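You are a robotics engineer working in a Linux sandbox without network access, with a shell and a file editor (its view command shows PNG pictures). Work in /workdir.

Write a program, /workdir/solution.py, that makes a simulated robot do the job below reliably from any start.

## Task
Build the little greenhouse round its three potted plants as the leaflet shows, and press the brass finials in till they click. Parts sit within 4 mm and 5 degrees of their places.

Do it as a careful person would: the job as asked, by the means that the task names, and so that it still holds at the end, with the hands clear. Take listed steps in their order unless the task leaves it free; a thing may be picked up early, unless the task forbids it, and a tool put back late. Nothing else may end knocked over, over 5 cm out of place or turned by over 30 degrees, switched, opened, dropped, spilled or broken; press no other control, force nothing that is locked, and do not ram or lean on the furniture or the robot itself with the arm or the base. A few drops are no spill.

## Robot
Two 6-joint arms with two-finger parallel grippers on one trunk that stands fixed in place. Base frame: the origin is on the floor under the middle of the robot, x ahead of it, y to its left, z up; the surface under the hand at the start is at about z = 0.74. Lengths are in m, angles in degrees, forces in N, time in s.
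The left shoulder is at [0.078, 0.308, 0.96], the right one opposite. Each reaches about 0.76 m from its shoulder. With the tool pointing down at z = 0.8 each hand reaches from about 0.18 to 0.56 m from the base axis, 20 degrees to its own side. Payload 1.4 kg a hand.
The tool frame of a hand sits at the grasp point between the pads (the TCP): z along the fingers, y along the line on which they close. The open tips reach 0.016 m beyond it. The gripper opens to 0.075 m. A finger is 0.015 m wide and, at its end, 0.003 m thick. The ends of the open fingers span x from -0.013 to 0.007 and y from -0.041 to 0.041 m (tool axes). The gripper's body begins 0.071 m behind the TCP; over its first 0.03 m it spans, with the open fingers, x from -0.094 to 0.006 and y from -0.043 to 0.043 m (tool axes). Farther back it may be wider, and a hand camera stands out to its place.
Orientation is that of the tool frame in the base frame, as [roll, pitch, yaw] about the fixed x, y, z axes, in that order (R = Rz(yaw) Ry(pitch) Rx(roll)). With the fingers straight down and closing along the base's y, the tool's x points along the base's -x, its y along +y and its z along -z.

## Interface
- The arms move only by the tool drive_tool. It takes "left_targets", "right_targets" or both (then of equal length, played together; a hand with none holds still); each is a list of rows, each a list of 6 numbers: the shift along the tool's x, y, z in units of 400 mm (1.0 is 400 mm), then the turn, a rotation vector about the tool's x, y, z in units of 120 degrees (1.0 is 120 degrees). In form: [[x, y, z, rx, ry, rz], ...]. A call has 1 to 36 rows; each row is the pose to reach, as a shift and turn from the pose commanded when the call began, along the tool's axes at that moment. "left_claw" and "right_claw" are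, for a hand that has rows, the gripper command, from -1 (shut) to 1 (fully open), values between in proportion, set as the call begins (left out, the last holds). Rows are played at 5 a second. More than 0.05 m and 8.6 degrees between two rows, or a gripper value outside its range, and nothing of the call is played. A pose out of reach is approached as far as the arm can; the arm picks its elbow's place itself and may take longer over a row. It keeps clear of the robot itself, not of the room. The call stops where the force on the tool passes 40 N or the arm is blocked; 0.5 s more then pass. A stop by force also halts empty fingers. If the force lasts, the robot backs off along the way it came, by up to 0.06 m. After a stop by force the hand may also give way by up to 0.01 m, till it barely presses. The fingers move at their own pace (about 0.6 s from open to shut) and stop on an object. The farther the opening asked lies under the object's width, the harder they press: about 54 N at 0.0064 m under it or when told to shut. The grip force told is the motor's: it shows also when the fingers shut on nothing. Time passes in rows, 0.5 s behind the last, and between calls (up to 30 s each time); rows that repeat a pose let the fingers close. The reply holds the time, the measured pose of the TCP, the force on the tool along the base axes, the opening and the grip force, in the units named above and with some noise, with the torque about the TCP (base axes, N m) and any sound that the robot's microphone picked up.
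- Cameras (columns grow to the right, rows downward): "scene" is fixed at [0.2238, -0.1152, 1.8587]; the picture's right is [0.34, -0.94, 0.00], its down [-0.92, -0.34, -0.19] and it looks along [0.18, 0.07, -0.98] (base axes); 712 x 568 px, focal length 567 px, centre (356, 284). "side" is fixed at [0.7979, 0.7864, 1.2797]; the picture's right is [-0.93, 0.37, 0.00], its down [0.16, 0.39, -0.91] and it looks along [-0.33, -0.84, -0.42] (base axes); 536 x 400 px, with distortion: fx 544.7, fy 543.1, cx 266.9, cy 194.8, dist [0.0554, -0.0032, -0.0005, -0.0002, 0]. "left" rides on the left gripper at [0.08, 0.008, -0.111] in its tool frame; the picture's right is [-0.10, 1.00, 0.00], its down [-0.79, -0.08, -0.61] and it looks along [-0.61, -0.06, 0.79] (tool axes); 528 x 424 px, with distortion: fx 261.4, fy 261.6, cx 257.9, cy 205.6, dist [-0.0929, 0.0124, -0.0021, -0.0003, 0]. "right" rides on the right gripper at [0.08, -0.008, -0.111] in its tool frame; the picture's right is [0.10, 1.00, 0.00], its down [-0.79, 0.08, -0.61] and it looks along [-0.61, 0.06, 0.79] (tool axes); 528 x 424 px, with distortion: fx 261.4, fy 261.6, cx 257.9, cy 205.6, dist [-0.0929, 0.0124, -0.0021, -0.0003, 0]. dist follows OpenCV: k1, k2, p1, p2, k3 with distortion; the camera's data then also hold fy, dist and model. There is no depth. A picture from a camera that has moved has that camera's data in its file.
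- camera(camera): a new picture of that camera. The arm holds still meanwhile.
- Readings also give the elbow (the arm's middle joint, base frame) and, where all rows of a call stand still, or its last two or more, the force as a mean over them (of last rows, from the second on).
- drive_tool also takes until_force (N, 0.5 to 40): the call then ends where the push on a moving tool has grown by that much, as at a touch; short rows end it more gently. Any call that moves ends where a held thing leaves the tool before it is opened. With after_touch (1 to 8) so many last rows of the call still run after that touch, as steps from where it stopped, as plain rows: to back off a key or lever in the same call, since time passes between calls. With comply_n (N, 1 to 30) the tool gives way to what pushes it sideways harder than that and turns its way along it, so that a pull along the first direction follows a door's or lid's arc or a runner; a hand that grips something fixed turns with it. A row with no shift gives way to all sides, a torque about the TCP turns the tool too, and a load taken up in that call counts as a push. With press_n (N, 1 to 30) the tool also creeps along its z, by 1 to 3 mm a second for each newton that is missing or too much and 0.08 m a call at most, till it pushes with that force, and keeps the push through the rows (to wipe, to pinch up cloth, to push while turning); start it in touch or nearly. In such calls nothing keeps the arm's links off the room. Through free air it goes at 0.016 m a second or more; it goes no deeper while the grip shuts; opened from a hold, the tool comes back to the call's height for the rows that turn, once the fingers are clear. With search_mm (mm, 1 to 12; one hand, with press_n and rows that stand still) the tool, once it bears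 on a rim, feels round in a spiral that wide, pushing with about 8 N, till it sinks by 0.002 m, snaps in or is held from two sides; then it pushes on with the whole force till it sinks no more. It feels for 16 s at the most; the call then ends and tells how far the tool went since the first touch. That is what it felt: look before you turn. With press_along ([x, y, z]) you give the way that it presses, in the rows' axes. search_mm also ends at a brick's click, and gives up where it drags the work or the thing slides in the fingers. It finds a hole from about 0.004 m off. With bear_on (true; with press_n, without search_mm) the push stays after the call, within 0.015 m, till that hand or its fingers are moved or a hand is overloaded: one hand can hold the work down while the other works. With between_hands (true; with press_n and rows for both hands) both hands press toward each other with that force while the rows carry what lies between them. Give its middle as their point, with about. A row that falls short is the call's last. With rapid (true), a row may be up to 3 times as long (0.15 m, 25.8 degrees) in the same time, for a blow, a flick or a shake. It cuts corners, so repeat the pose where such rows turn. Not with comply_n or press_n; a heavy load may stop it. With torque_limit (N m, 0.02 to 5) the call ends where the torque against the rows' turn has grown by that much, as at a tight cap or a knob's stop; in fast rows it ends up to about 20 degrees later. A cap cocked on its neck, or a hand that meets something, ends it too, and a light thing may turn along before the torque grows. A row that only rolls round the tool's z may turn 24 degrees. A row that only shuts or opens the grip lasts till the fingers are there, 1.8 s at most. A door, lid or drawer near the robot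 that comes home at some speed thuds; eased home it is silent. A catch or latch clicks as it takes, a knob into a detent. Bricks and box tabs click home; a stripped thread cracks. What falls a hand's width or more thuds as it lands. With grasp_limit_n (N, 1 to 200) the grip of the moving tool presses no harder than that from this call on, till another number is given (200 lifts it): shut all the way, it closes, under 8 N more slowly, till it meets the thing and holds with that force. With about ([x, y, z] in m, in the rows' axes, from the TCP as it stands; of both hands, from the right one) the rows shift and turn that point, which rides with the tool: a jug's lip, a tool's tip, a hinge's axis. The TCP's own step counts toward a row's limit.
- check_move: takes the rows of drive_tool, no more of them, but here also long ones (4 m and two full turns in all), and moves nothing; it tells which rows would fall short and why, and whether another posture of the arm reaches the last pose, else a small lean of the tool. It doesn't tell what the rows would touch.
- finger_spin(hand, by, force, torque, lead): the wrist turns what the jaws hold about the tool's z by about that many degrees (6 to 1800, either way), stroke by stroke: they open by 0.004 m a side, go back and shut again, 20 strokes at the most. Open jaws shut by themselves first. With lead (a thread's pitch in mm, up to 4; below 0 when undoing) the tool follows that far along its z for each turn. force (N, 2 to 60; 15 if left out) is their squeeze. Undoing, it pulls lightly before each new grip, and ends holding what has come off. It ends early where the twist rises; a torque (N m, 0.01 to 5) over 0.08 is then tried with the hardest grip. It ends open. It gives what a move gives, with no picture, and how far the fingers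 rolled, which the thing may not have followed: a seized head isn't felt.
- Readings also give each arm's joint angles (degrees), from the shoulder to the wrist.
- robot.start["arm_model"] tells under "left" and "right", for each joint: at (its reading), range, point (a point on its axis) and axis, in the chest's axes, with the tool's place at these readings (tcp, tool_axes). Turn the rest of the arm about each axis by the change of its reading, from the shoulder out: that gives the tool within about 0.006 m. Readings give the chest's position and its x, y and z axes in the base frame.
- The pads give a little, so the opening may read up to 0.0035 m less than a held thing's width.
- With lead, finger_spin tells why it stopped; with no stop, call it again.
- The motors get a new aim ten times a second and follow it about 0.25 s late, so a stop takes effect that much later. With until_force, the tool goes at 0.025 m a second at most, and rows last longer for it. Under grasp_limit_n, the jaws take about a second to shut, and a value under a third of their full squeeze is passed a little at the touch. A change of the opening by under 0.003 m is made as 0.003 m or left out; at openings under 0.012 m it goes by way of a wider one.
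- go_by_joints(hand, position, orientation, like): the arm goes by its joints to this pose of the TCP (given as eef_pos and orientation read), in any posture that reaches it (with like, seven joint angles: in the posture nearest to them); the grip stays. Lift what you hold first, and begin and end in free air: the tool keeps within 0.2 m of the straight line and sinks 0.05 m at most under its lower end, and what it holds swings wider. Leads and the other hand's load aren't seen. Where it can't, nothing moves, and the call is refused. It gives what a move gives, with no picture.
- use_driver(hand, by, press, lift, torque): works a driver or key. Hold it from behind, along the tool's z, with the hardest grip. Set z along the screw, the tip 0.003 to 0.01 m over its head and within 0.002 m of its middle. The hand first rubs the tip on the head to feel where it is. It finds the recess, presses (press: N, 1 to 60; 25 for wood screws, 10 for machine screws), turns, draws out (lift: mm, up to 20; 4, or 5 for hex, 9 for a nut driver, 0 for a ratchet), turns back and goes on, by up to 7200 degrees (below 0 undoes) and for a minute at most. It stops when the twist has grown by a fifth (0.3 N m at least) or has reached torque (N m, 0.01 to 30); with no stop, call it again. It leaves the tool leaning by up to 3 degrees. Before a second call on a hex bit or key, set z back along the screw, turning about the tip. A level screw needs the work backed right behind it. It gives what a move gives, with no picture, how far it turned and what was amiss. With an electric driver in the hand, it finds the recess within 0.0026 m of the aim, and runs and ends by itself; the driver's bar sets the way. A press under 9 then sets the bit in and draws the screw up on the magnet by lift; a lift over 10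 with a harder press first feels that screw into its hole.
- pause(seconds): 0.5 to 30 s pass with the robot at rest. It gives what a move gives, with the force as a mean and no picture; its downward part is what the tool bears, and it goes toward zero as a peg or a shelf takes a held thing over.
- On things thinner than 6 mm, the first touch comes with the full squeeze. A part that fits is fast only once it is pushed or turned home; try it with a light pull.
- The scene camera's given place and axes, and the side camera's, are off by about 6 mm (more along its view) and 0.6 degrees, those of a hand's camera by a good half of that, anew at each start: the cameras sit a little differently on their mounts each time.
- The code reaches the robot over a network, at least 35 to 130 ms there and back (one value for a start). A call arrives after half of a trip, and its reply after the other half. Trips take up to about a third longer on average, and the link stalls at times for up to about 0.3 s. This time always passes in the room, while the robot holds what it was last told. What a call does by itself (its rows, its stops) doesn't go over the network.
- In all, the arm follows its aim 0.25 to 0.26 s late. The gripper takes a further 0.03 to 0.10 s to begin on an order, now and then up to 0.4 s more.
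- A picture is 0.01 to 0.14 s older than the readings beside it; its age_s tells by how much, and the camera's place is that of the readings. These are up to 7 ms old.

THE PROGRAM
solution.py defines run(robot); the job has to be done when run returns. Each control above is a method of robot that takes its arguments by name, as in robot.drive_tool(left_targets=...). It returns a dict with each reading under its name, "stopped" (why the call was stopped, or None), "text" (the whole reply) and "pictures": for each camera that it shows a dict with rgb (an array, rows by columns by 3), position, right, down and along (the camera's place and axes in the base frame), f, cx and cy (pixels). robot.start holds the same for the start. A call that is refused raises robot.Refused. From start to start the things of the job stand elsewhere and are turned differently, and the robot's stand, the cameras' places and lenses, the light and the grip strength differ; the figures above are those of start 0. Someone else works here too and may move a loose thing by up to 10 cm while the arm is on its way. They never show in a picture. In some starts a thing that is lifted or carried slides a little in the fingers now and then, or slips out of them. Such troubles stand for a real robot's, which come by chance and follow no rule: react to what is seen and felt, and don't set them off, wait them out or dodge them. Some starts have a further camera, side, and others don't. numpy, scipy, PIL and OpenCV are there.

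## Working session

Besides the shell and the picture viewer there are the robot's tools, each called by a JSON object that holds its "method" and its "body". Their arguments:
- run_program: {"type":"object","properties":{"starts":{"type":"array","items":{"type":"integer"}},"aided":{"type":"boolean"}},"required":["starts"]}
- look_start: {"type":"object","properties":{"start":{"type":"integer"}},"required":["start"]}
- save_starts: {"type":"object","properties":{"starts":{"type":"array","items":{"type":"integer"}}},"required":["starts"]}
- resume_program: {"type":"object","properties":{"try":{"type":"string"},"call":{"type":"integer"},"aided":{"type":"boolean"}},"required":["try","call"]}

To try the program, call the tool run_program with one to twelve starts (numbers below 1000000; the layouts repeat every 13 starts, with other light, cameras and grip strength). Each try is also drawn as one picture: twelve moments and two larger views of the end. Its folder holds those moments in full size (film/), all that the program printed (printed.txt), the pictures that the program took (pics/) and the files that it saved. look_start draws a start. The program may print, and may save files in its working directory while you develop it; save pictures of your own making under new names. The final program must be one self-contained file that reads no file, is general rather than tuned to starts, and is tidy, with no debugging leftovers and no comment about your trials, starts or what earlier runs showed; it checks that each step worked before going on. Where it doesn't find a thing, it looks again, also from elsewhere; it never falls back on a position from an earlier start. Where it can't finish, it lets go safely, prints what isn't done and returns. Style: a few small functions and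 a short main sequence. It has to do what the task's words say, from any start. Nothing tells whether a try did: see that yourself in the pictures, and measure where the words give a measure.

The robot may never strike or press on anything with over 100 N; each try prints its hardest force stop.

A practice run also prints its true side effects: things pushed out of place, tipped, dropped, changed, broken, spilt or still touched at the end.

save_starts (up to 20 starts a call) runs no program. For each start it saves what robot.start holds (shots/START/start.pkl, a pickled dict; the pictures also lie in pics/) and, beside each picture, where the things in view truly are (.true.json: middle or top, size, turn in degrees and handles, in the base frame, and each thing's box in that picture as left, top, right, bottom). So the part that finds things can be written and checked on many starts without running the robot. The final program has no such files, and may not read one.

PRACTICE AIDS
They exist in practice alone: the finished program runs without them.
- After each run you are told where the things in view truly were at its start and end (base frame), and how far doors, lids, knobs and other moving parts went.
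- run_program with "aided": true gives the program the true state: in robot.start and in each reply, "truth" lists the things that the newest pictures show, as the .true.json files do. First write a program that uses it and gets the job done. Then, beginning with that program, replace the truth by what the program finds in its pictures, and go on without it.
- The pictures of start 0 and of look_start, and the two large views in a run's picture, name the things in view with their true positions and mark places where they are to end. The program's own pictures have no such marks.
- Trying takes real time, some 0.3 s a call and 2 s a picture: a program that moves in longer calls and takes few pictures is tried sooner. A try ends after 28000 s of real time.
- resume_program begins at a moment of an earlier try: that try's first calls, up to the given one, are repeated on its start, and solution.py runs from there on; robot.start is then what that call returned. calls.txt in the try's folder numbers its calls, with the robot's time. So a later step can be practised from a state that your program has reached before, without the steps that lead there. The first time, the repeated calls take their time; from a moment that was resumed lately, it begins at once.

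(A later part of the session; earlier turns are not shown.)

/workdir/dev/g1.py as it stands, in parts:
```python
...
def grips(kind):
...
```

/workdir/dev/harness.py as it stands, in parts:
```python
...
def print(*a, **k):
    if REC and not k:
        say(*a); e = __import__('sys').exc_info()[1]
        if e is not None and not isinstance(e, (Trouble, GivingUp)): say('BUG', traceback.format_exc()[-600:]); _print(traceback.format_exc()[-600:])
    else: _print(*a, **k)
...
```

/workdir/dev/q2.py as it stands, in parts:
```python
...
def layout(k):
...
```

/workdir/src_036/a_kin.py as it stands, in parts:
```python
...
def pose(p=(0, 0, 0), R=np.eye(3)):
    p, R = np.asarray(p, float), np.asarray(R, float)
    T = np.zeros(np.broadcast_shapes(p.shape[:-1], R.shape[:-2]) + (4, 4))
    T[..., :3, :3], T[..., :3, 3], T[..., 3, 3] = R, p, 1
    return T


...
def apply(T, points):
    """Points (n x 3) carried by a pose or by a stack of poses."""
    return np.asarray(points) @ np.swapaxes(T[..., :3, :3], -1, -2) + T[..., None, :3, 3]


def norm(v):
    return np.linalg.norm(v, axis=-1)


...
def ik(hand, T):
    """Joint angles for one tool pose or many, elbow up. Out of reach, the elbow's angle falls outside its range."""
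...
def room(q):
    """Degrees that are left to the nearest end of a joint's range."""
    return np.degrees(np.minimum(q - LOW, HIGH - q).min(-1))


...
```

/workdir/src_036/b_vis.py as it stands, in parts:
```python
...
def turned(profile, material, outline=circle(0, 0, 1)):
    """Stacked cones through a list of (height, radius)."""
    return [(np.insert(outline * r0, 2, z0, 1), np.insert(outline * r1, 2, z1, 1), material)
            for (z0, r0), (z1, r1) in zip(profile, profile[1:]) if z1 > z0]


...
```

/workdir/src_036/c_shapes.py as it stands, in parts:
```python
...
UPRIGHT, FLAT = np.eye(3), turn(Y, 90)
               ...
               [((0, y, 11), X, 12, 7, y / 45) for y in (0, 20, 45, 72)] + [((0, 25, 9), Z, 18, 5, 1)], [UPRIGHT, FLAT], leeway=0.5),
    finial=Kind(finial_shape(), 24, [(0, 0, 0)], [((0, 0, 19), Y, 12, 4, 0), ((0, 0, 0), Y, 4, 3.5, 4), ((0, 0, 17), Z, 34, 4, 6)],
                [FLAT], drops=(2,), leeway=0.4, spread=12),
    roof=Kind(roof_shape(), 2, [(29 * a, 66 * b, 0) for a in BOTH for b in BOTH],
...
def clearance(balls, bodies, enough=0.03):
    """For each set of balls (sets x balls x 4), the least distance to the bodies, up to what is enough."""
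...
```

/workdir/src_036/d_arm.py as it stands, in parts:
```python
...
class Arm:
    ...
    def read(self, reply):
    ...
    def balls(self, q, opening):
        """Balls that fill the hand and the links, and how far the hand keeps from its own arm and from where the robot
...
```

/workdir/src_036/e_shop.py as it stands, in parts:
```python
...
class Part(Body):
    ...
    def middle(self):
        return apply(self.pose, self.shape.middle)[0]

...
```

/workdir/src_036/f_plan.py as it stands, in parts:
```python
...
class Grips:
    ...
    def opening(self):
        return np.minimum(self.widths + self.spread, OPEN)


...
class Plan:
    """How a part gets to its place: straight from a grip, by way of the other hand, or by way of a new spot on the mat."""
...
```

```bash
cd /workdir; cat dev/q11.py; cat src/f_plan.py
```

```text
src=open('/workdir/dev/q2.py').read();sys_argv=__import__('sys').argv;exec(src.replace('A,B=eval(sys.argv[1]);PU=eval(sys.argv[2])','').split("if __name__=='__main__' and sys.argv[0].endswith('q2")[0])
for k in map(int,sys.argv[1:]):
    shop=layout(k)
    for part in [p for p in shop.parts if p.name=='finial' and apply(p.local,p.shape.middle)[0,0]<-.19]:
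        plan=Plan(shop,part,np.eye(4),0);grips,opts=plan.pickings();print('L',k,(apply(part.local,part.shape.middle)[0]*1000).round(),'axis',part.local[:3,2].round(2),'base',part.middle().round(3))
        for arm,costs,ways in opts:
            for i in best_few(costs+grips.costs,1):
                T=pose(.003*Z)@part.pose@grips.poses[i];q=arm.ik(T[None]);balls,own=arm.balls(q,grips.opening()[i:i+1])
                gs={b.name:round(1000*float(clearance(balls,[b])[0]),1) for b in plan.bodies if clearance(balls,[b])[0]<.01}
                print('   ',arm.hand,'%.1f+%.0f'%(costs[i],grips.costs[i]),'z',T[:3,2].round(2),'x',T[:3,0].round(2),np.degrees(q[0]).round(),'own %.0f'%(own[0]*1000),gs)


# ---------------------------------------------------------------- choosing grips

PASSING, PARKING, SLIDING = 5.0, 3.0, 5.0


class Grips:
    """Tool poses in a part's frame, each with the width between the pads and a cost, and how much wider the fingers come."""

    def __init__(self, poses, widths, costs, spread=0.018):
        self.poses, self.widths, self.costs, self.spread = poses, widths, costs, spread

    def __getitem__(self, which):
        which = np.atleast_1d(which)
        return Grips(self.poses[which], self.widths[which], self.costs[which], self.spread)

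    def __len__(self):
        return len(self.poses)

    def times(self, count):
        return self[np.tile(np.arange(len(self)), count)]

    def turned(self, turns):
        more = self.times(len(turns))
        more.poses = (turns[:, None] @ self.poses).reshape(-1, 4, 4)
        return more

    def opening(self):
        return np.minimum(self.widths + self.spread, OPEN)


def grips_of(kind):
    """Every pinch of a kind from all round its closing axis, where the fingers keep off the part."""
    poses, widths, costs = [], [], []
    for (point, axis, width, bite, cost), s in itertools.product(kind.pinches, BOTH):
        ahead = -X if axis[2] else -Z
        R = np.c_[np.cross(s * axis, ahead), s * axis, ahead] @ turn(Y, np.arange(-180, 180, 7.5))
        poses += list(pose(mm(*point), R) @ pose(mm(0, 0, bite - 16)))
        widths, costs = widths + [width / 1000] * len(R), costs + [cost] * len(R)
    grips = Grips(np.array(poses), np.array(widths), np.array(costs), kind.spread)
    balls = hand_balls(grips.poses, grips.widths + 0.008)
    deep = (np.arange(balls.shape[1]) >= 2 * len(FINGER_BALLS))
    part = [Body("part", kind.shape)]
    return grips[(clearance(balls[:, ~deep], part) > 0.002) & (clearance(balls[:, deep], part) > 0.008)]


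def best_few(costs, count):
    order = np.argsort(costs)[:count]
    return order[np.isfinite(costs[order])]


def ease(arm, T, opening, bodies):
    """A cost for each tool pose that grows near the ends of the joints' ranges and near the bodies; infinite beyond."""
    q, costs = arm.ik(T), np.full(len(T), np.inf)
    left = arm.room(q)
    ok = np.flatnonzero(left > 3)
    if len(ok):
        balls, own = arm.balls(q[ok], np.broadcast_to(opening, len(T))[ok])
        gap = 1000 * np.minimum(clearance(balls, bodies, 0.01), own)
        tight = (np.maximum(8 - gap, 0) / 4) ** 2 + 1.5 * np.maximum(2 - gap, 0)
        cramped = (np.maximum(10 - left[ok], 0) / 5) ** 2 + (np.maximum(np.degrees(np.abs(q[ok, 4])) - 45, 0) / 16) ** 2
        cramped += (np.maximum(-42 - np.degrees(q[ok, 2]), 0) / 12) ** 2
        skyward = 4 * np.maximum(T[ok, 2, :3] @ arm.eye.local[:3, 2] + 0.3, 0)
        costs[ok] = np.where(gap > -2, tight + cramped + skyward + arm.qualms(T[ok]), np.inf)
    return costs


def ease_along(arm, T, shifts, opening, bodies, costs):
    """The worst ease on a passage, for the poses whose cost so far is finite."""
    costs, opening = costs.copy(), np.broadcast_to(opening, len(T))
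    for shift in shifts:
        ok = np.isfinite(costs)
        costs[ok] = np.maximum(costs[ok], ease(arm, pose(np.broadcast_to(shift, (len(T), 3))[ok]) @ T[ok], opening[ok], bodies))
    return costs


def ease_to_leave(arm, T, opening, bodies, costs, up=Z):
    """The best way for open fingers to come and go: backward, upward or between. Gives costs and ways."""
    ways = [unit(k * up - (1 - k) * T[:, :3, 2] + 1e-6) for k in (0.5, 1, 0)]
    tries = np.array([ease_along(arm, T, [way * STANDOFF * k for k in (1, 0.3, 0.65)], opening, bodies, costs) + 0.05 * i
                      for i, way in enumerate(ways)])
    return tries.min(0), np.array(ways)[tries.argmin(0), np.arange(len(T))]


class Plan:
    """How a part gets to its place: straight from a grip, by way of the other hand, or by way of a new spot on the mat."""

    def __init__(self, shop, part, place, depth):
        self.shop, self.part, self.kind, self.place, self.depth = shop, part, part.kind, place, depth
        self.goals = place @ self.kind.turns
        self.bodies, self.grips, self.memo = shop.standing(but=part), grips_of(part.kind), {}

    def remembered(self, key, work):
        if key not in self.memo:
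            self.memo[key] = work()
        return self.memo[key]

    def placing(self, arm, grips):
        """Cost of setting the part from each grip, with the best (turn of the goal, height of release) for it."""
        choices = list(itertools.product(self.goals, self.kind.drops))
        T = np.concatenate([pose(drop * Z) @ self.shop.base.pose @ goal @ grips.poses for goal, drop in choices])
        drops, opening = np.repeat([drop for _, drop in choices], len(grips)), np.tile(grips.widths, len(choices))
        rises = [(share * (self.depth + 0.015 - drops))[:, None] * Z for share in (1, 0.5, 0.15)]
        costs = ease(arm, T, opening + 0.011, self.bodies)
        costs = ease_along(arm, T, rises, opening, self.bodies, costs)
        costs = ease_to_leave(arm, T, opening + 0.011, self.bodies + [Body("goal", self.kind.shape, self.shop.base, self.place)], costs)[0]
        ok = np.isfinite(costs)
        q = arm.ik(pose((self.depth - drops[ok])[:, None] * Z) @ T[ok])
        stretch = np.maximum(-28 - np.degrees(q[:, 2]), 0) / 13
        costs[ok] += 4 * np.abs(jacobian(arm.hand, q)[:, 2, 3:]).sum(1) + stretch ** 2 + 80 * drops[ok] + (1 + T[ok, 2, 2]) / 2
        costs = costs.reshape(len(choices), -1)
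        seen = apply(inv(grips.poses @ arm.eye.local), self.kind.feet)
        unseen = np.any(np.abs(seen[..., :2]) > seen[..., 2:] * (0.9, 0.62), -1).mean(1)
        return costs.min(0) + grips.costs + unseen, [choices[i] for i in costs.argmin(0)]

    def picking(self, arm, grips, where):
        """Cost of taking each grip on the part where it lies, and the way to come in."""
        T = pose(0.003 * Z) @ where @ grips.poses
        bodies = self.bodies + [Body("part", self.kind.shape, None, where)] * (where.ndim == 2)
        costs = np.where(np.abs(T[:, 2, 1]) > 0.1, 3 if where.ndim == 2 and np.abs(where[2, :3]).max() < 0.995 else np.inf, 0.0)
        costs = ease_along(arm, T, [0 * Z, 0.03 * Z], grips.opening(), bodies, costs)
        return ease_to_leave(arm, T, grips.opening(), bodies, costs)

    def worth(self, arm, passes):
        """The grips from which an arm does best, with that many passes allowed, and their costs."""
        def work():
            if passes:
                grips = self.grips[self.shop.random.permutation(len(self.grips))[:90]]
                costs = self.passing(arm, grips, passes)[0] + grips.costs
            else:
                grips, costs = self.grips, self.placing(arm, self.grips)[0]
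            best = best_few(costs + self.shop.random.uniform(0, 1.5, len(costs)) * (costs > costs.min()), 36)
            return grips[best], costs[best]
        return self.remembered((arm.hand, passes), work)

    def meetings(self, arm, count):
        """Random poses of a hand in the room in front of the robot, with its joints far from their ends."""
        random = self.shop.random
        R = rot(unit(random.normal(size=(6 * count, 3))) * random.uniform(0, np.pi, (6 * count, 1))) @ turn(Y, 130)
        T = pose(random.uniform((0.25, -0.15, 0.93), (0.5, 0.2, 1.12), (6 * count, 3)), R)
        return T[arm.room(arm.ik(T)) > 15]

    def passing(self, arm, grips, passes):
        """Cost of going on from each grip by passing the part to the other hand, and that hand's grip."""
        other = self.shop.other(arm)
        takes, values = self.worth(other, passes - 1)
        takes, values = takes.turned(self.kind.turns), np.tile(values, len(self.kind.turns))
        meetings = self.remembered(arm.hand, lambda: self.meetings(arm, 200))
        costs, chosen = np.full(len(grips), np.inf), [None] * len(grips)
        for i in range(len(grips) if len(takes) else 0):
            relative = inv(grips.poses[i]) @ takes.poses
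            gaps = clearance(hand_balls(relative, takes.opening()), hand_bodies(grips.widths[i] + 0.014), 0.035)
            totals = np.where(gaps > 0.016, values + PASSING + 100 * (0.035 - gaps), np.inf)
            for k in best_few(totals, 6):
                if np.sum(other.room(other.ik(meetings @ relative[k])) > 10) > 2:
                    costs[i], chosen[i] = totals[k], takes[k]
                    break
        return costs, chosen

    def free_spots(self, attitude, most):
        """Random poses of the part on the mat, in this attitude, that keep well away from all else."""
        random, count, shape = self.shop.random, 2500, self.kind.shape
        middle = np.c_[random.uniform((-0.19, -0.37), (0.1, 0.33), (count, 2)), np.full(count, ((shape.middle - shape.corners) @ attitude[2]).max())]
        spots = pose(middle, turn(Z, random.uniform(0, 360, count)) @ attitude) @ pose(-shape.middle)
        spots = self.shop.mat.pose @ spots[(margin(apply(spots, self.kind.balls[:, :3])).min(1) > 0) & (margin(middle) > 0.035)]
        return spots[clearance(carried(pose(0.02 * Z) @ spots, self.kind.balls * (1, 1, 1, 0) + (0, 0, 0, 0.018)), self.bodies) > 0][:most]

    def refuge(self, arm):
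        """Where to lay the held part when it can't be built in: at rest if the grip allows, else as low as it goes."""
        leans = [turn(Y, lean) @ self.kind.rests[0] @ T[:3, :3] for lean in range(0, 91, 15) for T in self.kind.turns[::max(1, len(self.kind.turns) // 4)]]
        for spots in (self.free_spots(attitude, 300) for attitude in leans):
            costs = ease(arm, pose(0.003 * Z) @ spots @ inv(self.part.local), self.part.width + 0.011, self.bodies)
            if np.isfinite(costs).any():
                return spots[(costs - 25 * clearance(carried(spots, self.kind.balls), [self.shop.base], 0.08)).argmin()]
        raise Trouble(f"there is no room to lay the {self.name} down")

    def spots(self):
        """Free spots on the mat from which the part can go straight to its place, and their costs."""
        spots = self.free_spots(self.kind.rests[0], 80)
        costs = np.full(len(spots), np.inf)
        for arm in self.shop.arms:
            grips, values = self.worth(arm, 0)
            grips, values = grips.turned(self.kind.turns), np.tile(values, len(self.kind.turns))
            if len(grips) and len(spots):
                picks = self.picking(arm, grips.times(len(spots)), np.repeat(spots, len(grips), 0))[0]
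                costs = np.minimum(costs, (picks.reshape(len(spots), -1) + values).min(1))
        best = best_few(costs, 16)
        return spots[best], costs[best]

    def parking(self, arm, grips):
        """Cost of going on from each grip by setting the part down elsewhere, and where."""
        spots, values = self.remembered("spots", self.spots) if self.name in LOOSE else ([], [])
        if not len(spots):
            return np.full(len(grips), np.inf), [None] * len(grips)
        spots, values = (spots[:, None] @ self.kind.turns).reshape(-1, 4, 4), np.repeat(values, len(self.kind.turns))
        costs = self.picking(arm, grips.times(len(spots)), np.repeat(spots, len(grips), 0))[0].reshape(len(spots), -1) + values[:, None]
        return costs.min(0) + PARKING, spots[costs.argmin(0)]

    @property
    def name(self):
        return self.part.name

    def least(self):
        return min(self.worth(arm, 0)[1].min(initial=np.inf) for arm in self.shop.arms)

    def onward(self, arm, grips):
        """For each grip the cheapest way on, as (cost, what to do, how). Dearer ways are worked out only if needed."""
        ways = (("place", 0, lambda: self.placing(arm, grips)), ("park", PARKING, lambda: self.parking(arm, grips)),
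                ("pass", PASSING, lambda: self.passing(arm, grips, 1)), ("pass", 2 * PASSING, lambda: self.passing(arm, grips, 2)))
        best = [(np.inf, None, None)] * len(grips)
        for what, least, work in ways:
            if min(b[0] for b in best) > least + self.least() + 1 or not least:
                costs, hows = work()
                best = [(c, what, how) if c < b[0] else b for c, how, b in zip(costs + (what != "place") * grips.costs / 2, hows, best)]
        return best

    def pickings(self):
        """All grips on the part as it lies, and for each arm their costs and ways in."""
        grips = self.grips.turned(self.kind.turns)
        return grips, [(arm, *self.picking(arm, grips, self.part.pose)) for arm in self.shop.arms]

    def easiest_grip(self):
        """Like first_grip, for a part that is only to be laid down elsewhere."""
        grips, options = self.pickings()
        found = [(costs[i] + grips.costs[i], arm, grips[i], ways[i]) for arm, costs, ways in options for i in best_few(costs + grips.costs, 1)]
        cost, *first = min(found, key=lambda f: f[0], default=(np.inf,))
        return cost, self.part, *first

    def first_grip(self):
        """The cost of this plan, the part, and the arm, the grip and the way in with which to take the part up."""
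        (grips, options), found = self.pickings(), []
        for arm, costs, ways in options:
            totals = costs + np.tile(self.placing(arm, self.grips)[0], len(self.kind.turns))
            found += [(totals[i], arm, grips[i], ways[i]) for i in best_few(totals, 1)]
        for arm, costs, ways in options:
            some = best_few(costs + grips.costs + self.shop.random.uniform(0, 1.5, len(costs)), 40)
            if len(some) and min([f[0] for f in found], default=np.inf) > self.least() + PARKING + costs.min():
                found += [(costs[i] + on[0], arm, grips[i], ways[i]) for i, on in zip(some, self.onward(arm, grips[some]))]
        cost, *first = min(found, key=lambda f: f[0], default=(np.inf,))
        return cost, self.part, *first
```

```bash
cd /workdir; python - <<'E'
import re
s=open('src/c_shapes.py').read()
s=s.replace("""[((0, 0, 19), Y, 12, 4, 0), ((0, 0, 0), Y, 4, 3.5, 4), ((0, 0, 17), Z, 34, 4, 6)],
                [FLAT]""","""[((0, 0, 19), Y, 12, 4, 0), ((0, 0, 0), Y, 4, 3.5, 4)],
                [FLAT]""")
open('src/c_shapes.py','w').write(s)
E
python dev/build.py dev/harness.py; time python dev/q11.py 0 1 2 3 4 5 6 7 8 9 10 11 12 2>&1 | cut -c1-200; cat dev/q3.py | head -30; ls runs | tail -5
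```

```text
L 0 [-200.  252.    6.] axis [0.9 0.4 0. ] base [0.4 0.1 0.8]
    left 1.3+0 z [ 0.5  0.2 -0.9] x [-0.8 -0.4 -0.5] [-36.  25.  38.  11.  26. -58.] own 36 {'mat': 3.4, 'gable': 6.5}
    right 1.3+0 z [ 0.5  0.2 -0.9] x [-0.8 -0.4 -0.5] [ 58.  53. -12.  23. -15.  29.] own 36 {'mat': 3.4, 'gable': 6.5}
L 1 [-199.  288.    6.] axis [-1.  0. -0.] base [0.3 0.3 0.8]
L 2 [-242.  296.   -3.] axis [ 0.2  1.  -0. ] base [0.3 0.2 0.7]
    left 0.6+0 z [-0. -0. -1.] x [ 0.2  1.  -0. ] [-39.  20.  49.  21.  -0.  64.] own 31 {'mat': 9.4, 'room': 4.9}
    right 1.0+0 z [ 0.1  0.2 -1. ] x [-0.2 -0.9 -0.3] [ 67.  65. -36.  46.   3. -10.] own 36 {'mat': 9.2, 'room': 4.0}
L 5 [-208.  309.    6.] axis [ 0.2 -1.   0. ] base [0.3 0.3 0.8]
    left 0.6+0 z [ 0. -0. -1.] x [ 0.2 -1.   0. ] [  9.  15.  53.  22.  -0. -92.] own 36 {'mat': 4.9}
L 7 [-229.  198.   -3.] axis [-0.1  1.  -0. ] base [0.3 0.1 0.7]
    left 4.3+4 z [ 0. -0. -1.] x [-0.1  1.  -0. ] [-40.  36.  21.  33.  -0.  46.] own 36 {'mat': 1.1, 'room': 5.4, 'red': 2.2}
    right 10.0+0 z [-0.   0.5 -0.9] x [ 0.1 -0.9 -0.5] [ 54.  52.  -7.  21.  19. -36.] own 36 {'mat': -1.2, 'room': 3.3, 'red': -0.7}
L 8 [-235.  214.   -3.] axis [-0.9  0.5 -0. ] base [0.3 0.1 0.7]
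    left 9.3+0 z [ 0.  0. -1.] x [-0.9  0.5 -0. ] [-34.  28.  36.  26.   0.  -7.] own 4 {'mat': 4.1, 'room': 4.9, 'gable': -0.9}
    right 0.8+0 z [-0.1  0.1 -1. ] x [ 0.9 -0.5 -0.1] [ 67.  63. -33.  59.   7. -86.] own 10 {'mat': 8.9, 'room': 4.4}
L 9 [-197.  263.    6.] axis [-0.6  0.8 -0. ] base [0.3 0.3 0.8]
L 9 [-195.  170.    6.] axis [ 0.7  0.7 -0. ] base [0.3 0.2 0.8]
    left 0.8+0 z [-0.1 -0.1 -1. ] x [ 0.7  0.7 -0.1] [-29.  12.  56.  25.  -7. 109.] own 7 {'mat': 4.4, 'gable': 8.0}
L 10 [-256.  382.   -3.] axis [0.2 1.  0. ] base [0.3 0.4 0.7]
    left 0.6+0 z [ 0.  0. -1.] x [-0.2 -1.  -0. ] [ 33.  27.  38.  26.   0. -48.] own 36 {'room': 4.9}
    right 6.0+4 z [ 0.2  0.9 -0.3] x [-0.  -0.3 -1. ] [ 68.  88. -49. -24.  12.  -3.] own 36 {'room': 1.7, 'red': 7.5}
L 11 [-197.   58.    6.] axis [ 1.  -0.2  0. ] base [0.3 0.1 0.8]
    left 0.6+0 z [ 0. -0. -1.] x [-1.   0.2 -0. ] [-36.  36.  18.  36.   0. -23.] own 36 {'mat': 4.9}
    right 0.6+0 z [ 0. -0. -1.] x [-1.   0.2 -0. ] [ 52.  59. -26.  57.  -0.  65.] own 36 {'mat': 4.9}
L 12 [-224.  194.   -3.] axis [ 0.2  1.  -0. ] base [0.3 0.2 0.7]
    left 2.7+4 z [-0.  -0.1 -1. ] x [ 0.2  1.  -0.1] [-30.  27.  35.  25.  -7.  72.] own 36 {'mat': 1.8, 'room': 4.9}
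"""rectified top views of the saved search pictures: q3.py RUN N x0 x1 y0 y1 ..."""
exec(open('/workdir/dev/off.py').read()); exec(open('/workdir/dev/harness.py').read())
def load(run,n):
    run=glob.glob('/workdir/runs/'+run+'*')[0]
    blob,eye,p=pickle.load(open(f'{run}/search{n:04d}.pkl','rb'));shop=Shop(Fake(1));restore(shop,blob);p['rgb']=cv2.imdecode(p['rgb'],1)
    if 'scene' in eye: v=View(p,shop.overhead)
    else: v=View(p,min(shop.arms,key=lambda a:norm(a.eye.pose[:3,3]-p['position'])).eye)
    v.raw=p['rgb'];return shop,v
def top(shop,v,x0,x1,y0,y1,g):
    G=level_grid(mm(x0,y0),mm(x1,y1),0.003,g/1000)[::-1,::-1];uv=v.project(apply(shop.mat.pose,G)).astype(np.float32)
    return cv2.remap(v.raw[...,::-1].copy(),uv[...,0],uv[...,1],cv2.INTER_CUBIC)
if __name__=='__main__' and len(sys.argv)>1 and sys.argv[0].endswith('q3.py'):
    box=eval(sys.argv[1]);ims=[]
    for a in sys.argv[2:]:
        r,n=a.split(':');shop,v=load(r,int(n));im=top(shop,v,*box);cv2.putText(im,a,(5,20),0,.6,(0,255,255),2);ims.append(im)
    ims+=[0*ims[0]]*(len(ims)%2)
    cv2.imwrite('/tmp/a.jpg',np.vstack([np.hstack(ims[i:i+2]) for i in range(0,len(ims),2)]))
035_start9
036_start18
036_start28
036_start51
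036_start7
real	0m1.580s
user	0m2.437s
sys	0m0.143s
```

```bash
cd /workdir; grep -a "take ('finial\|take ('finial" runs/031_start27/log.txt | cut -c1-220; cat dev/q2.py | head -40; cat > /tmp/t.py <<'E'
src=open('/workdir/dev/q2.py').read();exec(src.replace('A,B=eval(sys.argv[1]);PU=eval(sys.argv[2])','').split("if __name__=='__main__' and sys.argv[0].endswith('q2")[0])
for k in (1,9):
    shop=layout(k)
    for part in [p for p in shop.parts if p.name=='finial' and apply(p.local,p.shape.middle)[0,0]<-.19]:
        plan=Plan(shop,part,np.eye(4),0);grips=plan.grips.turned(plan.kind.turns);print('L',k,(apply(part.local,part.shape.middle)[0]*1000).round(),'axis',part.local[:3,2].round(2),'base',(part.middle()*1000).round())
        print([(p.name,(1000*(p.middle()-part.middle())).round()) for p in shop.parts if norm(p.middle()-part.middle())<.13])
        T=pose(.003*Z)@part.pose@grips.poses; ok=(np.abs(T[:,2,1])<0.1)&(T[:,2,2]<-.3); T=T[ok]; g=grips[np.flatnonzero(ok)]
        for arm in shop.arms:
            q=arm.ik(T);room=arm.room(q);balls,own=arm.balls(q,g.opening());gap=clearance(balls,plan.bodies,0.01)
            for i in np.argsort(-np.minimum(np.minimum(own,gap)*1000,room))[:4]:
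                gs={b.name:round(1000*float(clearance(balls[i:i+1],[b])[0]),1) for b in plan.bodies if clearance(balls[i:i+1],[b])[0]<.01}
                print('   ',arm.hand,'w',g.widths[i]*1000,'z',T[i,:3,2].round(2),'x',T[i,:3,0].round(2),np.degrees(q[i]).round(),'room %.0f own %.0f'%(room[i],own[i]*1000),gs)
E
python /tmp/t.py | cut -c1-220
```

```text
[983] take ('finial', 'left', 'at', ([-18.5, 339.3,   6.3]), 'tilt', 0.0, 'skew', 0, ([-12.,   0.,  19.]))
[1009] take ('finial', 'right', 'at', ([-161.4,  122. ,    5.9]), 'tilt', 30.0, 'skew', 0, ([-10.4,   0. ,  25. ]))
[1073] take ('finial', 'left', 'at', ([-182.4,  288.4,    6.3]), 'tilt', 15.0, 'skew', 0, ([-11.6,   0. ,  15.9]))
[1079] take ('finial', 'left', 'at', ([-214.8,  287.2,    6.3]), 'tilt', 30.0, 'skew', 0, ([-10.4,   0. ,  25. ]))
[1087] take ('finial', 'left', 'at', ([-182.4,  288.5,    6.3]), 'tilt', 15.0, 'skew', 0, ([-11.6,   0. ,  15.9]))
[1126] take ('finial', 'right', 'at', ([-141.7,  -74. ,    6. ]), 'tilt', 0.0, 'skew', 0, ([-12.,   0.,  19.]))
[1149] take ('finial', 'left', 'at', ([-162.3,  -32. ,    5.9]), 'tilt', 38.0, 'skew', 0, ([-9.5,  0. , 26.3]))
"""q2.py "(A,B)" "pulled options" layouts"""
exec(open('/workdir/dev/q3.py').read().split("if __name__")[0])
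A,B=eval(sys.argv[1]);PU=eval(sys.argv[2])
def layout(k):
    cache=f'/workdir/dev/lay{k}.pkl'
    if not os.path.exists(cache):
        fs=[f for f in sorted(glob.glob('/workdir/runs/0[23]*/search0008.pkl'),reverse=True) if int(f.split('/')[-2].split('start')[1])%13==k]
        if fs:
            blob,eye,p=pickle.load(open(fs[0],'rb'));shop=Shop(Fake(1));restore(shop,blob);p['rgb']=cv2.imdecode(p['rgb'],1);search(shop,View(p,shop.overhead),.2)
        else:
            try: shop=real(k)
            except: shop=offline(k)
        pickle.dump([(p.name,p.local) for p in shop.parts],open(cache,'wb'))
    shop=offline(k);shop.parts=[Part(n,shop.mat,T,doubt(1,1)) for n,T in pickle.load(open(cache,'rb'))];return shop
if __name__=='__main__' and sys.argv[0].endswith('q2.py'):
 for start in map(int,sys.argv[3:]):
  for pulled in PU:
    shop=layout(start);K=shop.mat.pose;t0=time.time();s=f'L{start} {K[0,3]:.2f},{K[1,3]:.3f} p{pulled}'
    if pulled:
        for part in [p for p in shop.parts if p.name not in POTS and margin(apply(p.local,p.shape.middle))[0]<.01]:
            plan=Plan(shop,part,np.eye(4),0);c,_,arm,g,way=plan.easiest_grip();old=part.local;part.local=inv(g.poses[0]);part.width=g.widths[0]
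            part.local=inv(K)@plan.refuge(arm);s+=f' [{part.name[:2]} {c:.1f}{arm.hand[0]} {part.local[0,3]*1000:.0f},{part.local[1,3]*1000:.0f}]'
        sw=np.degrees((apply(K,HANDLE)[0,0]-pulled)/(HANDLE-PIVOT)[1]);goal=K@pose(PIVOT,turn(Z,sw))@pose(-PIVOT)
        for p in shop.parts:
            if p.name in POTS: p.put(shop.base,STEPS[list(POTS).index(p.name)][1],doubt(.5,.5));p.home=p.local
        g=handle_grip(shop,shop.arms[0],goal);shop.mat.put(None,goal);handle_grip(shop,shop.arms[0],K);s+=f' sw{sw:.0f}'
    for i,(name,place,depth) in enumerate(STEPS[:B]):
        res=[];some=[p for p in shop.parts if p.name==name and p.home is None]
        if not some: continue
        for part in some if i>=A else ():
            plan=Plan(shop,part,place,depth/1000)
            c,_,*g=plan.first_grip()
            if np.isfinite(c): res.append((c,part,plan,g))
        if i<A: part=some[0]
        elif not res: s+=f' FAIL-{name}';part=some[0]
        else:
            c,part,plan,(arm,g,way)=min(res,key=lambda r:r[0]);t=f' {name[:2]}{c:.1f}{arm.hand[0]}'
            for k in range(4):
                c,what,how=plan.onward(arm,g)[0];t+='>'*(what=='pass')+'P'*(what=='park')
                if what!='pass':break
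L 1 [-199.  288.    6.] axis [-1.  0. -0.] base [261. 273. 755.]
[('gable', array([ 94., -63.,  21.])), ('gable', array([ 34., -63.,  21.])), ('finial', array([0., 0., 0.]))]
    left w 12.0 z [-0.1  0.  -1. ] x [-1.   0.   0.1] [-6. 23. 43. 31. -1. -6.] room 42 own -2 {'mat': 4.2, 'gable': -0.3}
    left w 12.0 z [-0.1  0.  -1. ] x [-1.   0.   0.1] [-6. 23. 43. 31. -1. -6.] room 42 own -2 {'mat': 4.2, 'gable': -0.3}
    left w 4.0 z [-0.3  0.  -1. ] x [-1.   0.   0.3] [-5. 33. 30. 42. -1. -5.] room 46 own 36 {'mat': 4.1, 'gable': -3.5}
    left w 4.0 z [-0.3  0.  -1. ] x [-1.   0.   0.3] [-5. 33. 30. 42. -1. -5.] room 46 own 36 {'mat': 4.1, 'gable': -3.5}Traceback (most recent call last):
  File "/tmp/t.py", line 9, in <module>
    q=arm.ik(T);room=arm.room(q);balls,own=arm.balls(q,g.opening());gap=clearance(balls,plan.bodies,0.01)
                     ~~~~~~~~^^^
  File "/workdir/src/d_arm.py", line 107, in room
    return np.minimum(room(q - self.errors.joints[:, 0]), np.degrees(q[..., 2] - LOW[2]) + 2)
                      ~~~~^^^^^^^^^^^^^^^^^^^^^^^^^^^^^^
TypeError: 'numpy.ndarray' object is not callable
```

```bash
cd /workdir; cat src/d_arm.py
```

```text
# ---------------------------------------------------------------- an arm: where it truly is, and moving it against its friction

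class Errors:
    """A Kalman filter for how an arm differs from its readings: where it stands, and several terms for each joint."""

    # Degrees for: offset, play, a remainder that holds only nearby, sag, and waves along the joint's range.
    SPREAD = np.radians([2.0, 0.07, 0.25, 0.5, 0.4, 0.4, 0.15, 0.15])
    PLAY, NEARBY = 1, 2

    def __init__(self, hand):
        self.hand = hand
        self.mean = np.zeros(6 + 6 * len(self.SPREAD))
        self.joints = self.mean[6:].reshape(6, -1)
        self.joints[:, self.PLAY] = np.radians(-0.14)
        self.cov = np.diag(np.r_[mm(8, 8, 3), np.radians([0.1, 0.1, 0.6]), np.tile(self.SPREAD, 6)] ** 2)

    @property
    def stand(self):
        return nudge(self.mean[:6])

    def terms(self, q, strain=0.0):
        one = np.ones_like(q)
        lever = jacobian(self.hand, q)[..., 2, :] / 0.5
        return np.stack([one, one * strain, one, lever, np.sin(q), np.cos(q), np.sin(3 * q), np.cos(3 * q)], -1)

    def offset(self, q, strain=0.0):
        return (self.terms(q, strain) * self.joints).sum(-1)

    def travel(self, change):
        """The nearby remainder fades as the joints move on."""
        keep = np.exp(-norm(change) / np.radians(40)) * 0.99
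        nearby = np.arange(6 + self.NEARBY, len(self.mean), len(self.SPREAD))
        self.mean[nearby] *= keep
        self.cov[nearby] *= keep
        self.cov[:, nearby] *= keep
        self.cov[nearby, nearby] += (1 - keep ** 2) * self.SPREAD[self.NEARBY] ** 2

    def slopes(self, q, strain):
        """The tool's shift and turn, in its own axes, for each unknown."""
        T = fk(self.hand, q)
        stand = np.block([[np.eye(3), np.cross(np.eye(3), T[:3, 3]).T], [np.zeros((3, 3)), np.eye(3)]])
        joints = (jacobian(self.hand, q)[..., None] * self.terms(q, strain)).reshape(6, -1)
        return np.kron(np.eye(2), T[:3, :3].T) @ np.c_[stand, joints]

    def learn(self, slopes, before, after, twist):
        gain = self.cov @ slopes.T @ np.linalg.inv(before)
        self.mean += gain @ twist
        self.cov -= gain @ (before - after) @ gain.T


def worst(miss):
    """The largest of the misses sideways, in height and in turn."""
    return max(norm(miss[:-1, :2].ravel()), norm(miss[:-1, 2]), norm(miss[-1]))


class Arm:
    """Joint angles here are those of the links, as well as they are known; aims are what the motors are told."""

    STIFFNESS = np.array([80, 80, 80, 10, 10, 10.0])

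    def __init__(self, shop, hand):
        self.shop, self.hand, self.errors = shop, hand, Errors(hand)
        self.body, *self.fingers = hand_bodies()
        self.links = {k: Body("link", shape) for k, shape in LINKS.items()}
        self.bodies = [self.body] + self.fingers + list(self.links.values())
        self.eye = Body("eye", None, self.body, MOUNTS[hand])
        self.lag = np.radians([[0.5, 1.4, 1.1, 1.0, 0.75, 0.7]] * 2)
        self.strain = np.zeros(6)
        self.held = self.reading = self.aim = None
        self.shunned = []

    def read(self, reply):
        q = np.radians(np.delete(reply[self.hand + "_joint angles"], 2) - JOINT_ZERO) * JOINT_SIGNS[self.hand]
        J = jacobian(self.hand, q)[:3]
        q = q + J.T @ np.linalg.solve(J @ J.T + 0.012 * np.eye(3), reply[self.hand + "_eef_pos"] - fk(self.hand, q)[:3, 3])
        if self.reading is None:
            self.reading = self.aim = q
        self.errors.travel(q - self.reading)
        self.strain = np.clip(self.strain + (q - self.reading) / np.radians(0.13), -1, 1)
        self.reading, self.opening = q, reply[self.hand + "_opening"]
        self.force = np.array(reply[self.hand + "_force"])
        self.update()

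    def update(self):
        self.q = self.reading + self.errors.offset(self.reading, self.strain)
        self.show(self.q)

    def show(self, q):
        """Put the arm's bodies at these joint angles."""
        frames = self.frames(q)
        self.body.put(None, frames[-1])
        for k, link in self.links.items():
            link.put(None, frames[k])
        for s, finger in zip(BOTH, self.fingers):
            finger.put(self.body, pose(s * self.opening / 2 * Y))

    def frames(self, q):
        stand = self.errors.stand
        return [stand @ T for T in chain(self.hand, q)]

    def ik(self, T):
        return ik(self.hand, inv(self.errors.stand) @ T)

    def room(self, q):
        return np.minimum(room(q - self.errors.joints[:, 0]), np.degrees(q[..., 2] - LOW[2]) + 2)

    def balls(self, q, opening):
        """Balls that fill the hand and the links, and how far the hand keeps from its own arm and from where the robot
        would stop it for the sake of its trunk."""
        frames = self.frames(q)
        hand = hand_balls(frames[-1], opening)
        links = np.concatenate([carried(frames[k], balls) for k, balls in LINK_BALLS.items()], -2)
        own = (norm(links[..., :3] - hand[..., -1:, :3]) - links[..., 3] - hand[..., -1:, 3]).min(-1)
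        close = frames[-1][..., 0, 3] < 0.38
        if close.any():
            as_read = hand_balls(fk(self.hand, self.motors(q[close])), np.broadcast_to(opening, close.shape)[close])
            own[close] = np.minimum(own[close], clearance(as_read, [self.shop.trunk], 0.05) - 0.014)
        return np.concatenate([hand, links[..., 1:, :]], -2), own

    def qualms(self, T):
        """A cost for tool poses near those at which something has gone wrong."""
        return sum(1.5 * np.exp(-(norm(T[:, :3, 3] - bad[:3, 3]) / 0.06) ** 2 - norm(rotvec(inv(bad) @ T) / 0.5) ** 2) for bad in self.shunned)

    def hop(self, aim):
        """Give the motors an aim close by. Going by joints stirs the other joints less than a row does. False if refused."""
        T = fk(self.hand, aim)
        angles = Rotation.from_matrix(T[:3, :3]).as_euler("xyz", degrees=True)
        like = np.insert(np.degrees(aim) * JOINT_SIGNS[self.hand] + JOINT_ZERO, 2, 0)
        try:
            self.shop.call("go_by_joints", hand=self.hand, position=T[:3, 3].tolist(), orientation=angles.tolist(), like=like.tolist())
        except Trouble:
            return False
        self.aim = aim
        self.shop.check_holds()
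        return True

    def sync(self):
        """Make the aim known by sending the arm to where it is."""
        self.hop(self.reading)

    def play(self, aims, opening=None, **options):
        """Send the motors through these aims, a row each. False if the robot stopped on the way."""
        rows, last = [], self.aim
        for aim in np.clip(aims, LOW, HIGH):
            T = fk(self.hand, np.linspace(last, aim, 5))
            steps = 4 * twist_of(inv(T[:-1]) @ T[1:])
            count = int(max(norm(steps[:, :3]).max() / 0.046, norm(steps[:, 3:]).max() / np.radians(7.9))) + 1
            rows += list(np.linspace(last, aim, count + 1)[1:])
            last = aim
        if opening is not None:
            options[self.hand + "_claw"] = float(np.clip(2 * opening / OPEN - 1, -1, 1))
        for some in np.array_split(np.array(rows), (len(rows) + 35) // 36):
            twists = twist_of(inv(fk(self.hand, self.aim)) @ fk(self.hand, some)) / np.repeat([0.4, np.radians(120)], 3)
            stopped = self.shop.call("drive_tool", **{self.hand + "_targets": twists.tolist()}, **options)["stopped"]
            self.aim = self.reading if stopped else some[-1]
            if stopped:
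                self.sync()
            self.shop.check_holds()
            if stopped:
                return False
        return True

    def motors(self, q):
        return q - self.errors.offset(q - self.errors.joints[:, 0])

    def slack(self):
        return self.aim - self.motors(self.q)

    def lead(self, lean):
        """How far the aims must be ahead for the joints to move up (lean 1), move down (-1), or rest with the least strain (0)."""
        return (self.lag[0] * (lean + 1) + self.lag[1] * (lean - 1)) / 2

    def aims_for(self, path):
        """Aims that lead each joint by its lag in the way it is going."""
        lean, leans = np.zeros(6), []
        for step in np.diff(np.vstack([self.q, path]), axis=0):
            lean = np.clip(lean + step / np.radians(0.03), -1, 1)
            leans.append(lean)
        return self.motors(path) + self.lead(np.array(leans)), lean

    def follow(self, path, opening=None, free=True, torques=0.0):
        """Go along joint angles. In free air, learn from the end of the move how far each joint lags."""
        aims, lean = self.aims_for(np.vstack([path, path[-1]]))
        done = self.play(aims + torques / self.STIFFNESS, opening)
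        if done and free:
            for lag, s in zip(self.lag, (1, -1)):
                lag += 0.6 * (lean == s) * np.clip(s * self.slack() - lag, -0.01, 0.01)
            self.lag = np.clip(self.lag, np.radians(0.1), np.radians(3.5))
        return done

    def travel(self, corners, opening=None):
        """Make a long move. The robot may fall a little short of its rows on the way, so the aim is made known anew."""
        path = self.paced(corners)
        for some in np.array_split(path, (len(path) + 31) // 32):
            done = self.follow(some, opening) and np.abs(self.q - some[-1]).max() < np.radians(12)
            self.sync()
            if not done:
                break
        return done

    def paced(self, corners, pace=0.04):
        """Rows along straight joint moves through the corners, slower at each of them."""
        rows = []
        for start, end in zip(corners, corners[1:]):
            T = fk(self.hand, np.linspace(start, end, 12))
            steps = twist_of(inv(T[:-1]) @ T[1:])
            way = max(norm(steps[:, :3]).sum(), 0.32 * norm(steps[:, 3:]).sum(), 0.25 * np.abs(end - start).max(), 1e-6)
            done = 0.0
            while done < way:
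                done += min(pace, 0.012 + 0.8 * done, 0.008 + 0.5 * (way - done))
                rows.append(start + min(done / way, 1) * (end - start))
        return np.array(rows)

    def straight(self, T, pace):
        """Joint angles along a straight move of the tool."""
        start = self.body.pose
        twist = twist_of(inv(start) @ T)
        count = int(max(norm(twist[:3]), 0.3 * norm(twist[3:])) / pace) + 1
        return self.ik(start @ nudge(np.linspace(0, 1, count + 1)[1:, None] * twist))

    def line(self, T, pace=0.01, free=True, torques=0.0):
        path = self.straight(T, pace)
        if np.abs(np.diff(np.vstack([self.q, path]), axis=0)).max() > np.radians(30):
            raise Trouble(f"the {self.hand} arm can't go straight there")
        return self.follow(path, None, free, torques)

    def grip(self, opening, force=200):
        return self.play([self.aim] * (2 if force > 60 else 6), opening, grasp_limit_n=force)

    def relax(self):
        """Ease the joints till their friction alone holds them, so that nothing springs when the fingers let go."""
        eased = self.motors(self.q) + np.clip(self.slack(), 0.7 * self.lead(-1), 0.7 * self.lead(1))
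        if np.abs(eased - self.aim).max() > np.radians(0.2) and not self.hop(eased):
            self.play([eased])

    def ghost(self, T):
        """Bodies that stand for the arm with its tool at another pose."""
        self.show(self.ik(T))
        bodies = [Body(b.name, b.shape, None, b.pose) for b in self.bodies]
        self.show(self.q)
        return bodies

    def misses(self, T, points):
        """How far points of the tool frame have to go yet for the tool to be at a pose."""
        return apply(T, points) - apply(self.body.pose, points)

    def over(self, T, height):
        """The tool pose from which the shoulder alone lowers the tool to a pose."""
        q = self.ik(T)
        return self.frames(q + height / jacobian(self.hand, q)[2, 1] * np.eye(6)[1])[-1]

    def dip(self, depth):
        """Lower the tool by the shoulder alone: the other joints stay stuck, so the tool keeps its line."""
        steps = np.linspace(0, depth, int(abs(depth) / 0.003) + 2)[1:, None]
        return self.follow(self.q - steps / jacobian(self.hand, self.q)[2, 1] * np.eye(6)[1], free=False)

    def amiss(self, T, points, within):
        """How far the tool is off a pose, and how each joint changes that, in units of what is allowed sideways, in height
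        and in turn. Sideways counts what a dip would leave."""
        here, J = self.body.pose, jacobian(self.hand, self.q)
        moves = J[:3].T + np.cross(J[3:].T, (apply(here, points) - here[:3, 3])[:, None])
        down = moves[:, 1].mean(0)
        W = (np.eye(3) - np.outer(Z, down * (1, 1, 0) / down[2])) / np.array([within[0], within[0], within[1]]) / np.sqrt(len(points))
        return (np.vstack([self.misses(T, points) @ W, rotvec(T @ inv(here)) / within[2]]),
                np.concatenate([(moves @ W).transpose(0, 2, 1), J[None, 3:] / within[2]]))

    def settle(self, T, points, within, tries=14):
        """Bring the tool to a pose. Every joint that is moved sticks and slips a little, so each try moves only those
        that are needed."""
        for _ in range(tries):
            miss, A = self.amiss(T, points, within)
            if worst(miss) < 1:
                return True
            scatter = np.radians([0.06, 0.15, 0.1, 0.12, 0.16, 0.22] + np.array([0, 0.12, 0.3, 0.12, 0, 0]) / np.cos(min(self.q[2] - 0.24, 0)))
            options = []
            for used in itertools.product((0, 1), repeat=6):
                B = (A * used).reshape(-1, 6)
                step = np.linalg.solve(B.T @ B + 100 * np.eye(6), B.T @ miss.ravel())
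                left = miss - A @ step
                options.append((np.sum(left ** 2) + np.sum((B * scatter) ** 2) + 1e3 * max(worst(left) - 0.8, 0), list(step)))
            if not self.follow(self.q + np.array(min(options)[1])[None]):
                break
        return False

    def torques(self, forces, points):
        """What the joints bear when points of the tool frame exert these forces."""
        lever = apply(self.body.pose, points).mean(0) - self.body.pose[:3, 3]
        return np.concatenate([forces, np.cross(lever, forces)], -1) @ jacobian(self.hand, self.q)

    def push(self, force, points, sway=0.0):
        """Bear down on points of the tool frame by the give of the joints, swaying once round by a share of the force."""
        ring = turn(Z, np.arange(0, 450, 45)) @ X * sway * force
        torques = self.torques(np.vstack([np.outer([0.3, 0.6, 1], -force * Z), ring[:len(ring) * bool(sway)] - force * Z, -force * Z]), points)
        return self.play(self.motors(self.q) + torques / self.STIFFNESS + self.lead(np.clip(torques / 0.15, -1, 1)))
```

```bash
cd /workdir; grep -a "search\|setback" runs/036_start51/log.txt | cut -c1-200 | head -30; cat dev/q5.py | head -20
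```

```text
[8]   search scene camera ['eaves', 'ridge', 'roof', 'roof', 'red', 'blue', 'yellow', 'finial', 'finial'] [('eaves', 0.64, [61.0, -217.0, 0.0]), ('ridge', 0.56, [-131.0, -365.0, 0.0]), ('roof', 0.57, 
[39]   search scene camera ['yellow'] [('yellow', 0.29, [-234.0, -55.0, -9.0])]
[43]   search eye ['yellow'] []
[47]   search eye ['yellow'] []
[51]   search eye ['yellow'] []
[55]   search eye ['yellow'] []
[59]   search eye ['yellow'] []
[63]   search eye ['yellow'] [('yellow', 0.27, [-241.0, -36.0, 6.0])]
[151] A setback: the yellow is not where it was seen.
[155]   search eye ['yellow'] [('yellow', 0.3, [-234.0, -72.0, 6.0])]
[162] A setback: the yellow is not where it was seen.
[166]   search eye ['yellow'] []
[169]   search scene camera ['yellow'] [('yellow', 0.29, [-234.0, -55.0, -9.0])]
[173]   search eye ['yellow'] []
[177]   search eye ['yellow'] []
[181]   search eye ['yellow'] []
[185]   search eye ['yellow'] []
[189]   search eye ['yellow'] []
[193]   search eye ['yellow'] []
[197]   search eye ['yellow'] []
[201]   search eye ['yellow'] []
[205]   search eye ['yellow'] []
[209]   search eye ['yellow'] []
[213]   search eye ['yellow'] []
[217]   search eye ['yellow'] []
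[221]   search eye ['yellow'] []
[221] A setback: no yellow is in sight.
[226]   search scene camera ['yellow'] [('yellow', 0.29, [-234.0, -55.0, -9.0])]
[230]   search eye ['yellow'] [('yellow', 0.34, [-234.0, -55.0, -9.0])]
[290] A setback: the finial is not where it was seen.
exec(open('/workdir/dev/q3.py').read().split("if __name__")[0])
for a in sys.argv[1:]:
    r,n=a.split(':');shop,v=load(r,int(n));eye=apply(inv(shop.mat.pose),v.eye.pose[:3,3])[0];print(a,v.eye.name,missing(shop),(eye*1000).round())
    kind=KINDS['finial'];shop.parts=[p for p in shop.parts if p.name!='finial' or p.home is not None]
    for score,x,y,R in candidates(shop,v,'finial',FLAT,4):
        t0=time.time()
        part=Part('finial',shop.mat,*lying(kind.shape,x,y,R));z0=part.local[2,3]
        if outlines([v],[part],shop.everything()+[part],2): shop.make_out(part,[v],shop.everything()+[part])
        lines=outlines([v],[part],shop.everything()+[part],2)
        if lines: fine_fit([part],lines,(2.5,2.))
        others=[b for b in shop.standing() if b is not shop.room];R=part.local
        print('  %.2f (%.0f,%.0f) yaw %.0f z0 %.0f ->'%(score,x*1000,y*1000,np.degrees(np.arctan2(R[1,2],R[0,2])),z0*1000),(apply(part.local,kind.shape.middle)[0]*1000).round(),'borne %.2f n %d'%(support(lines),sum(len(o.points) for o in lines)),'clear %.1f'%(1000*clearance(carried(pose(0.005*Z)@part.pose,kind.balls)[None],others)[0]),'%.1fs'%(time.time()-t0))
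```

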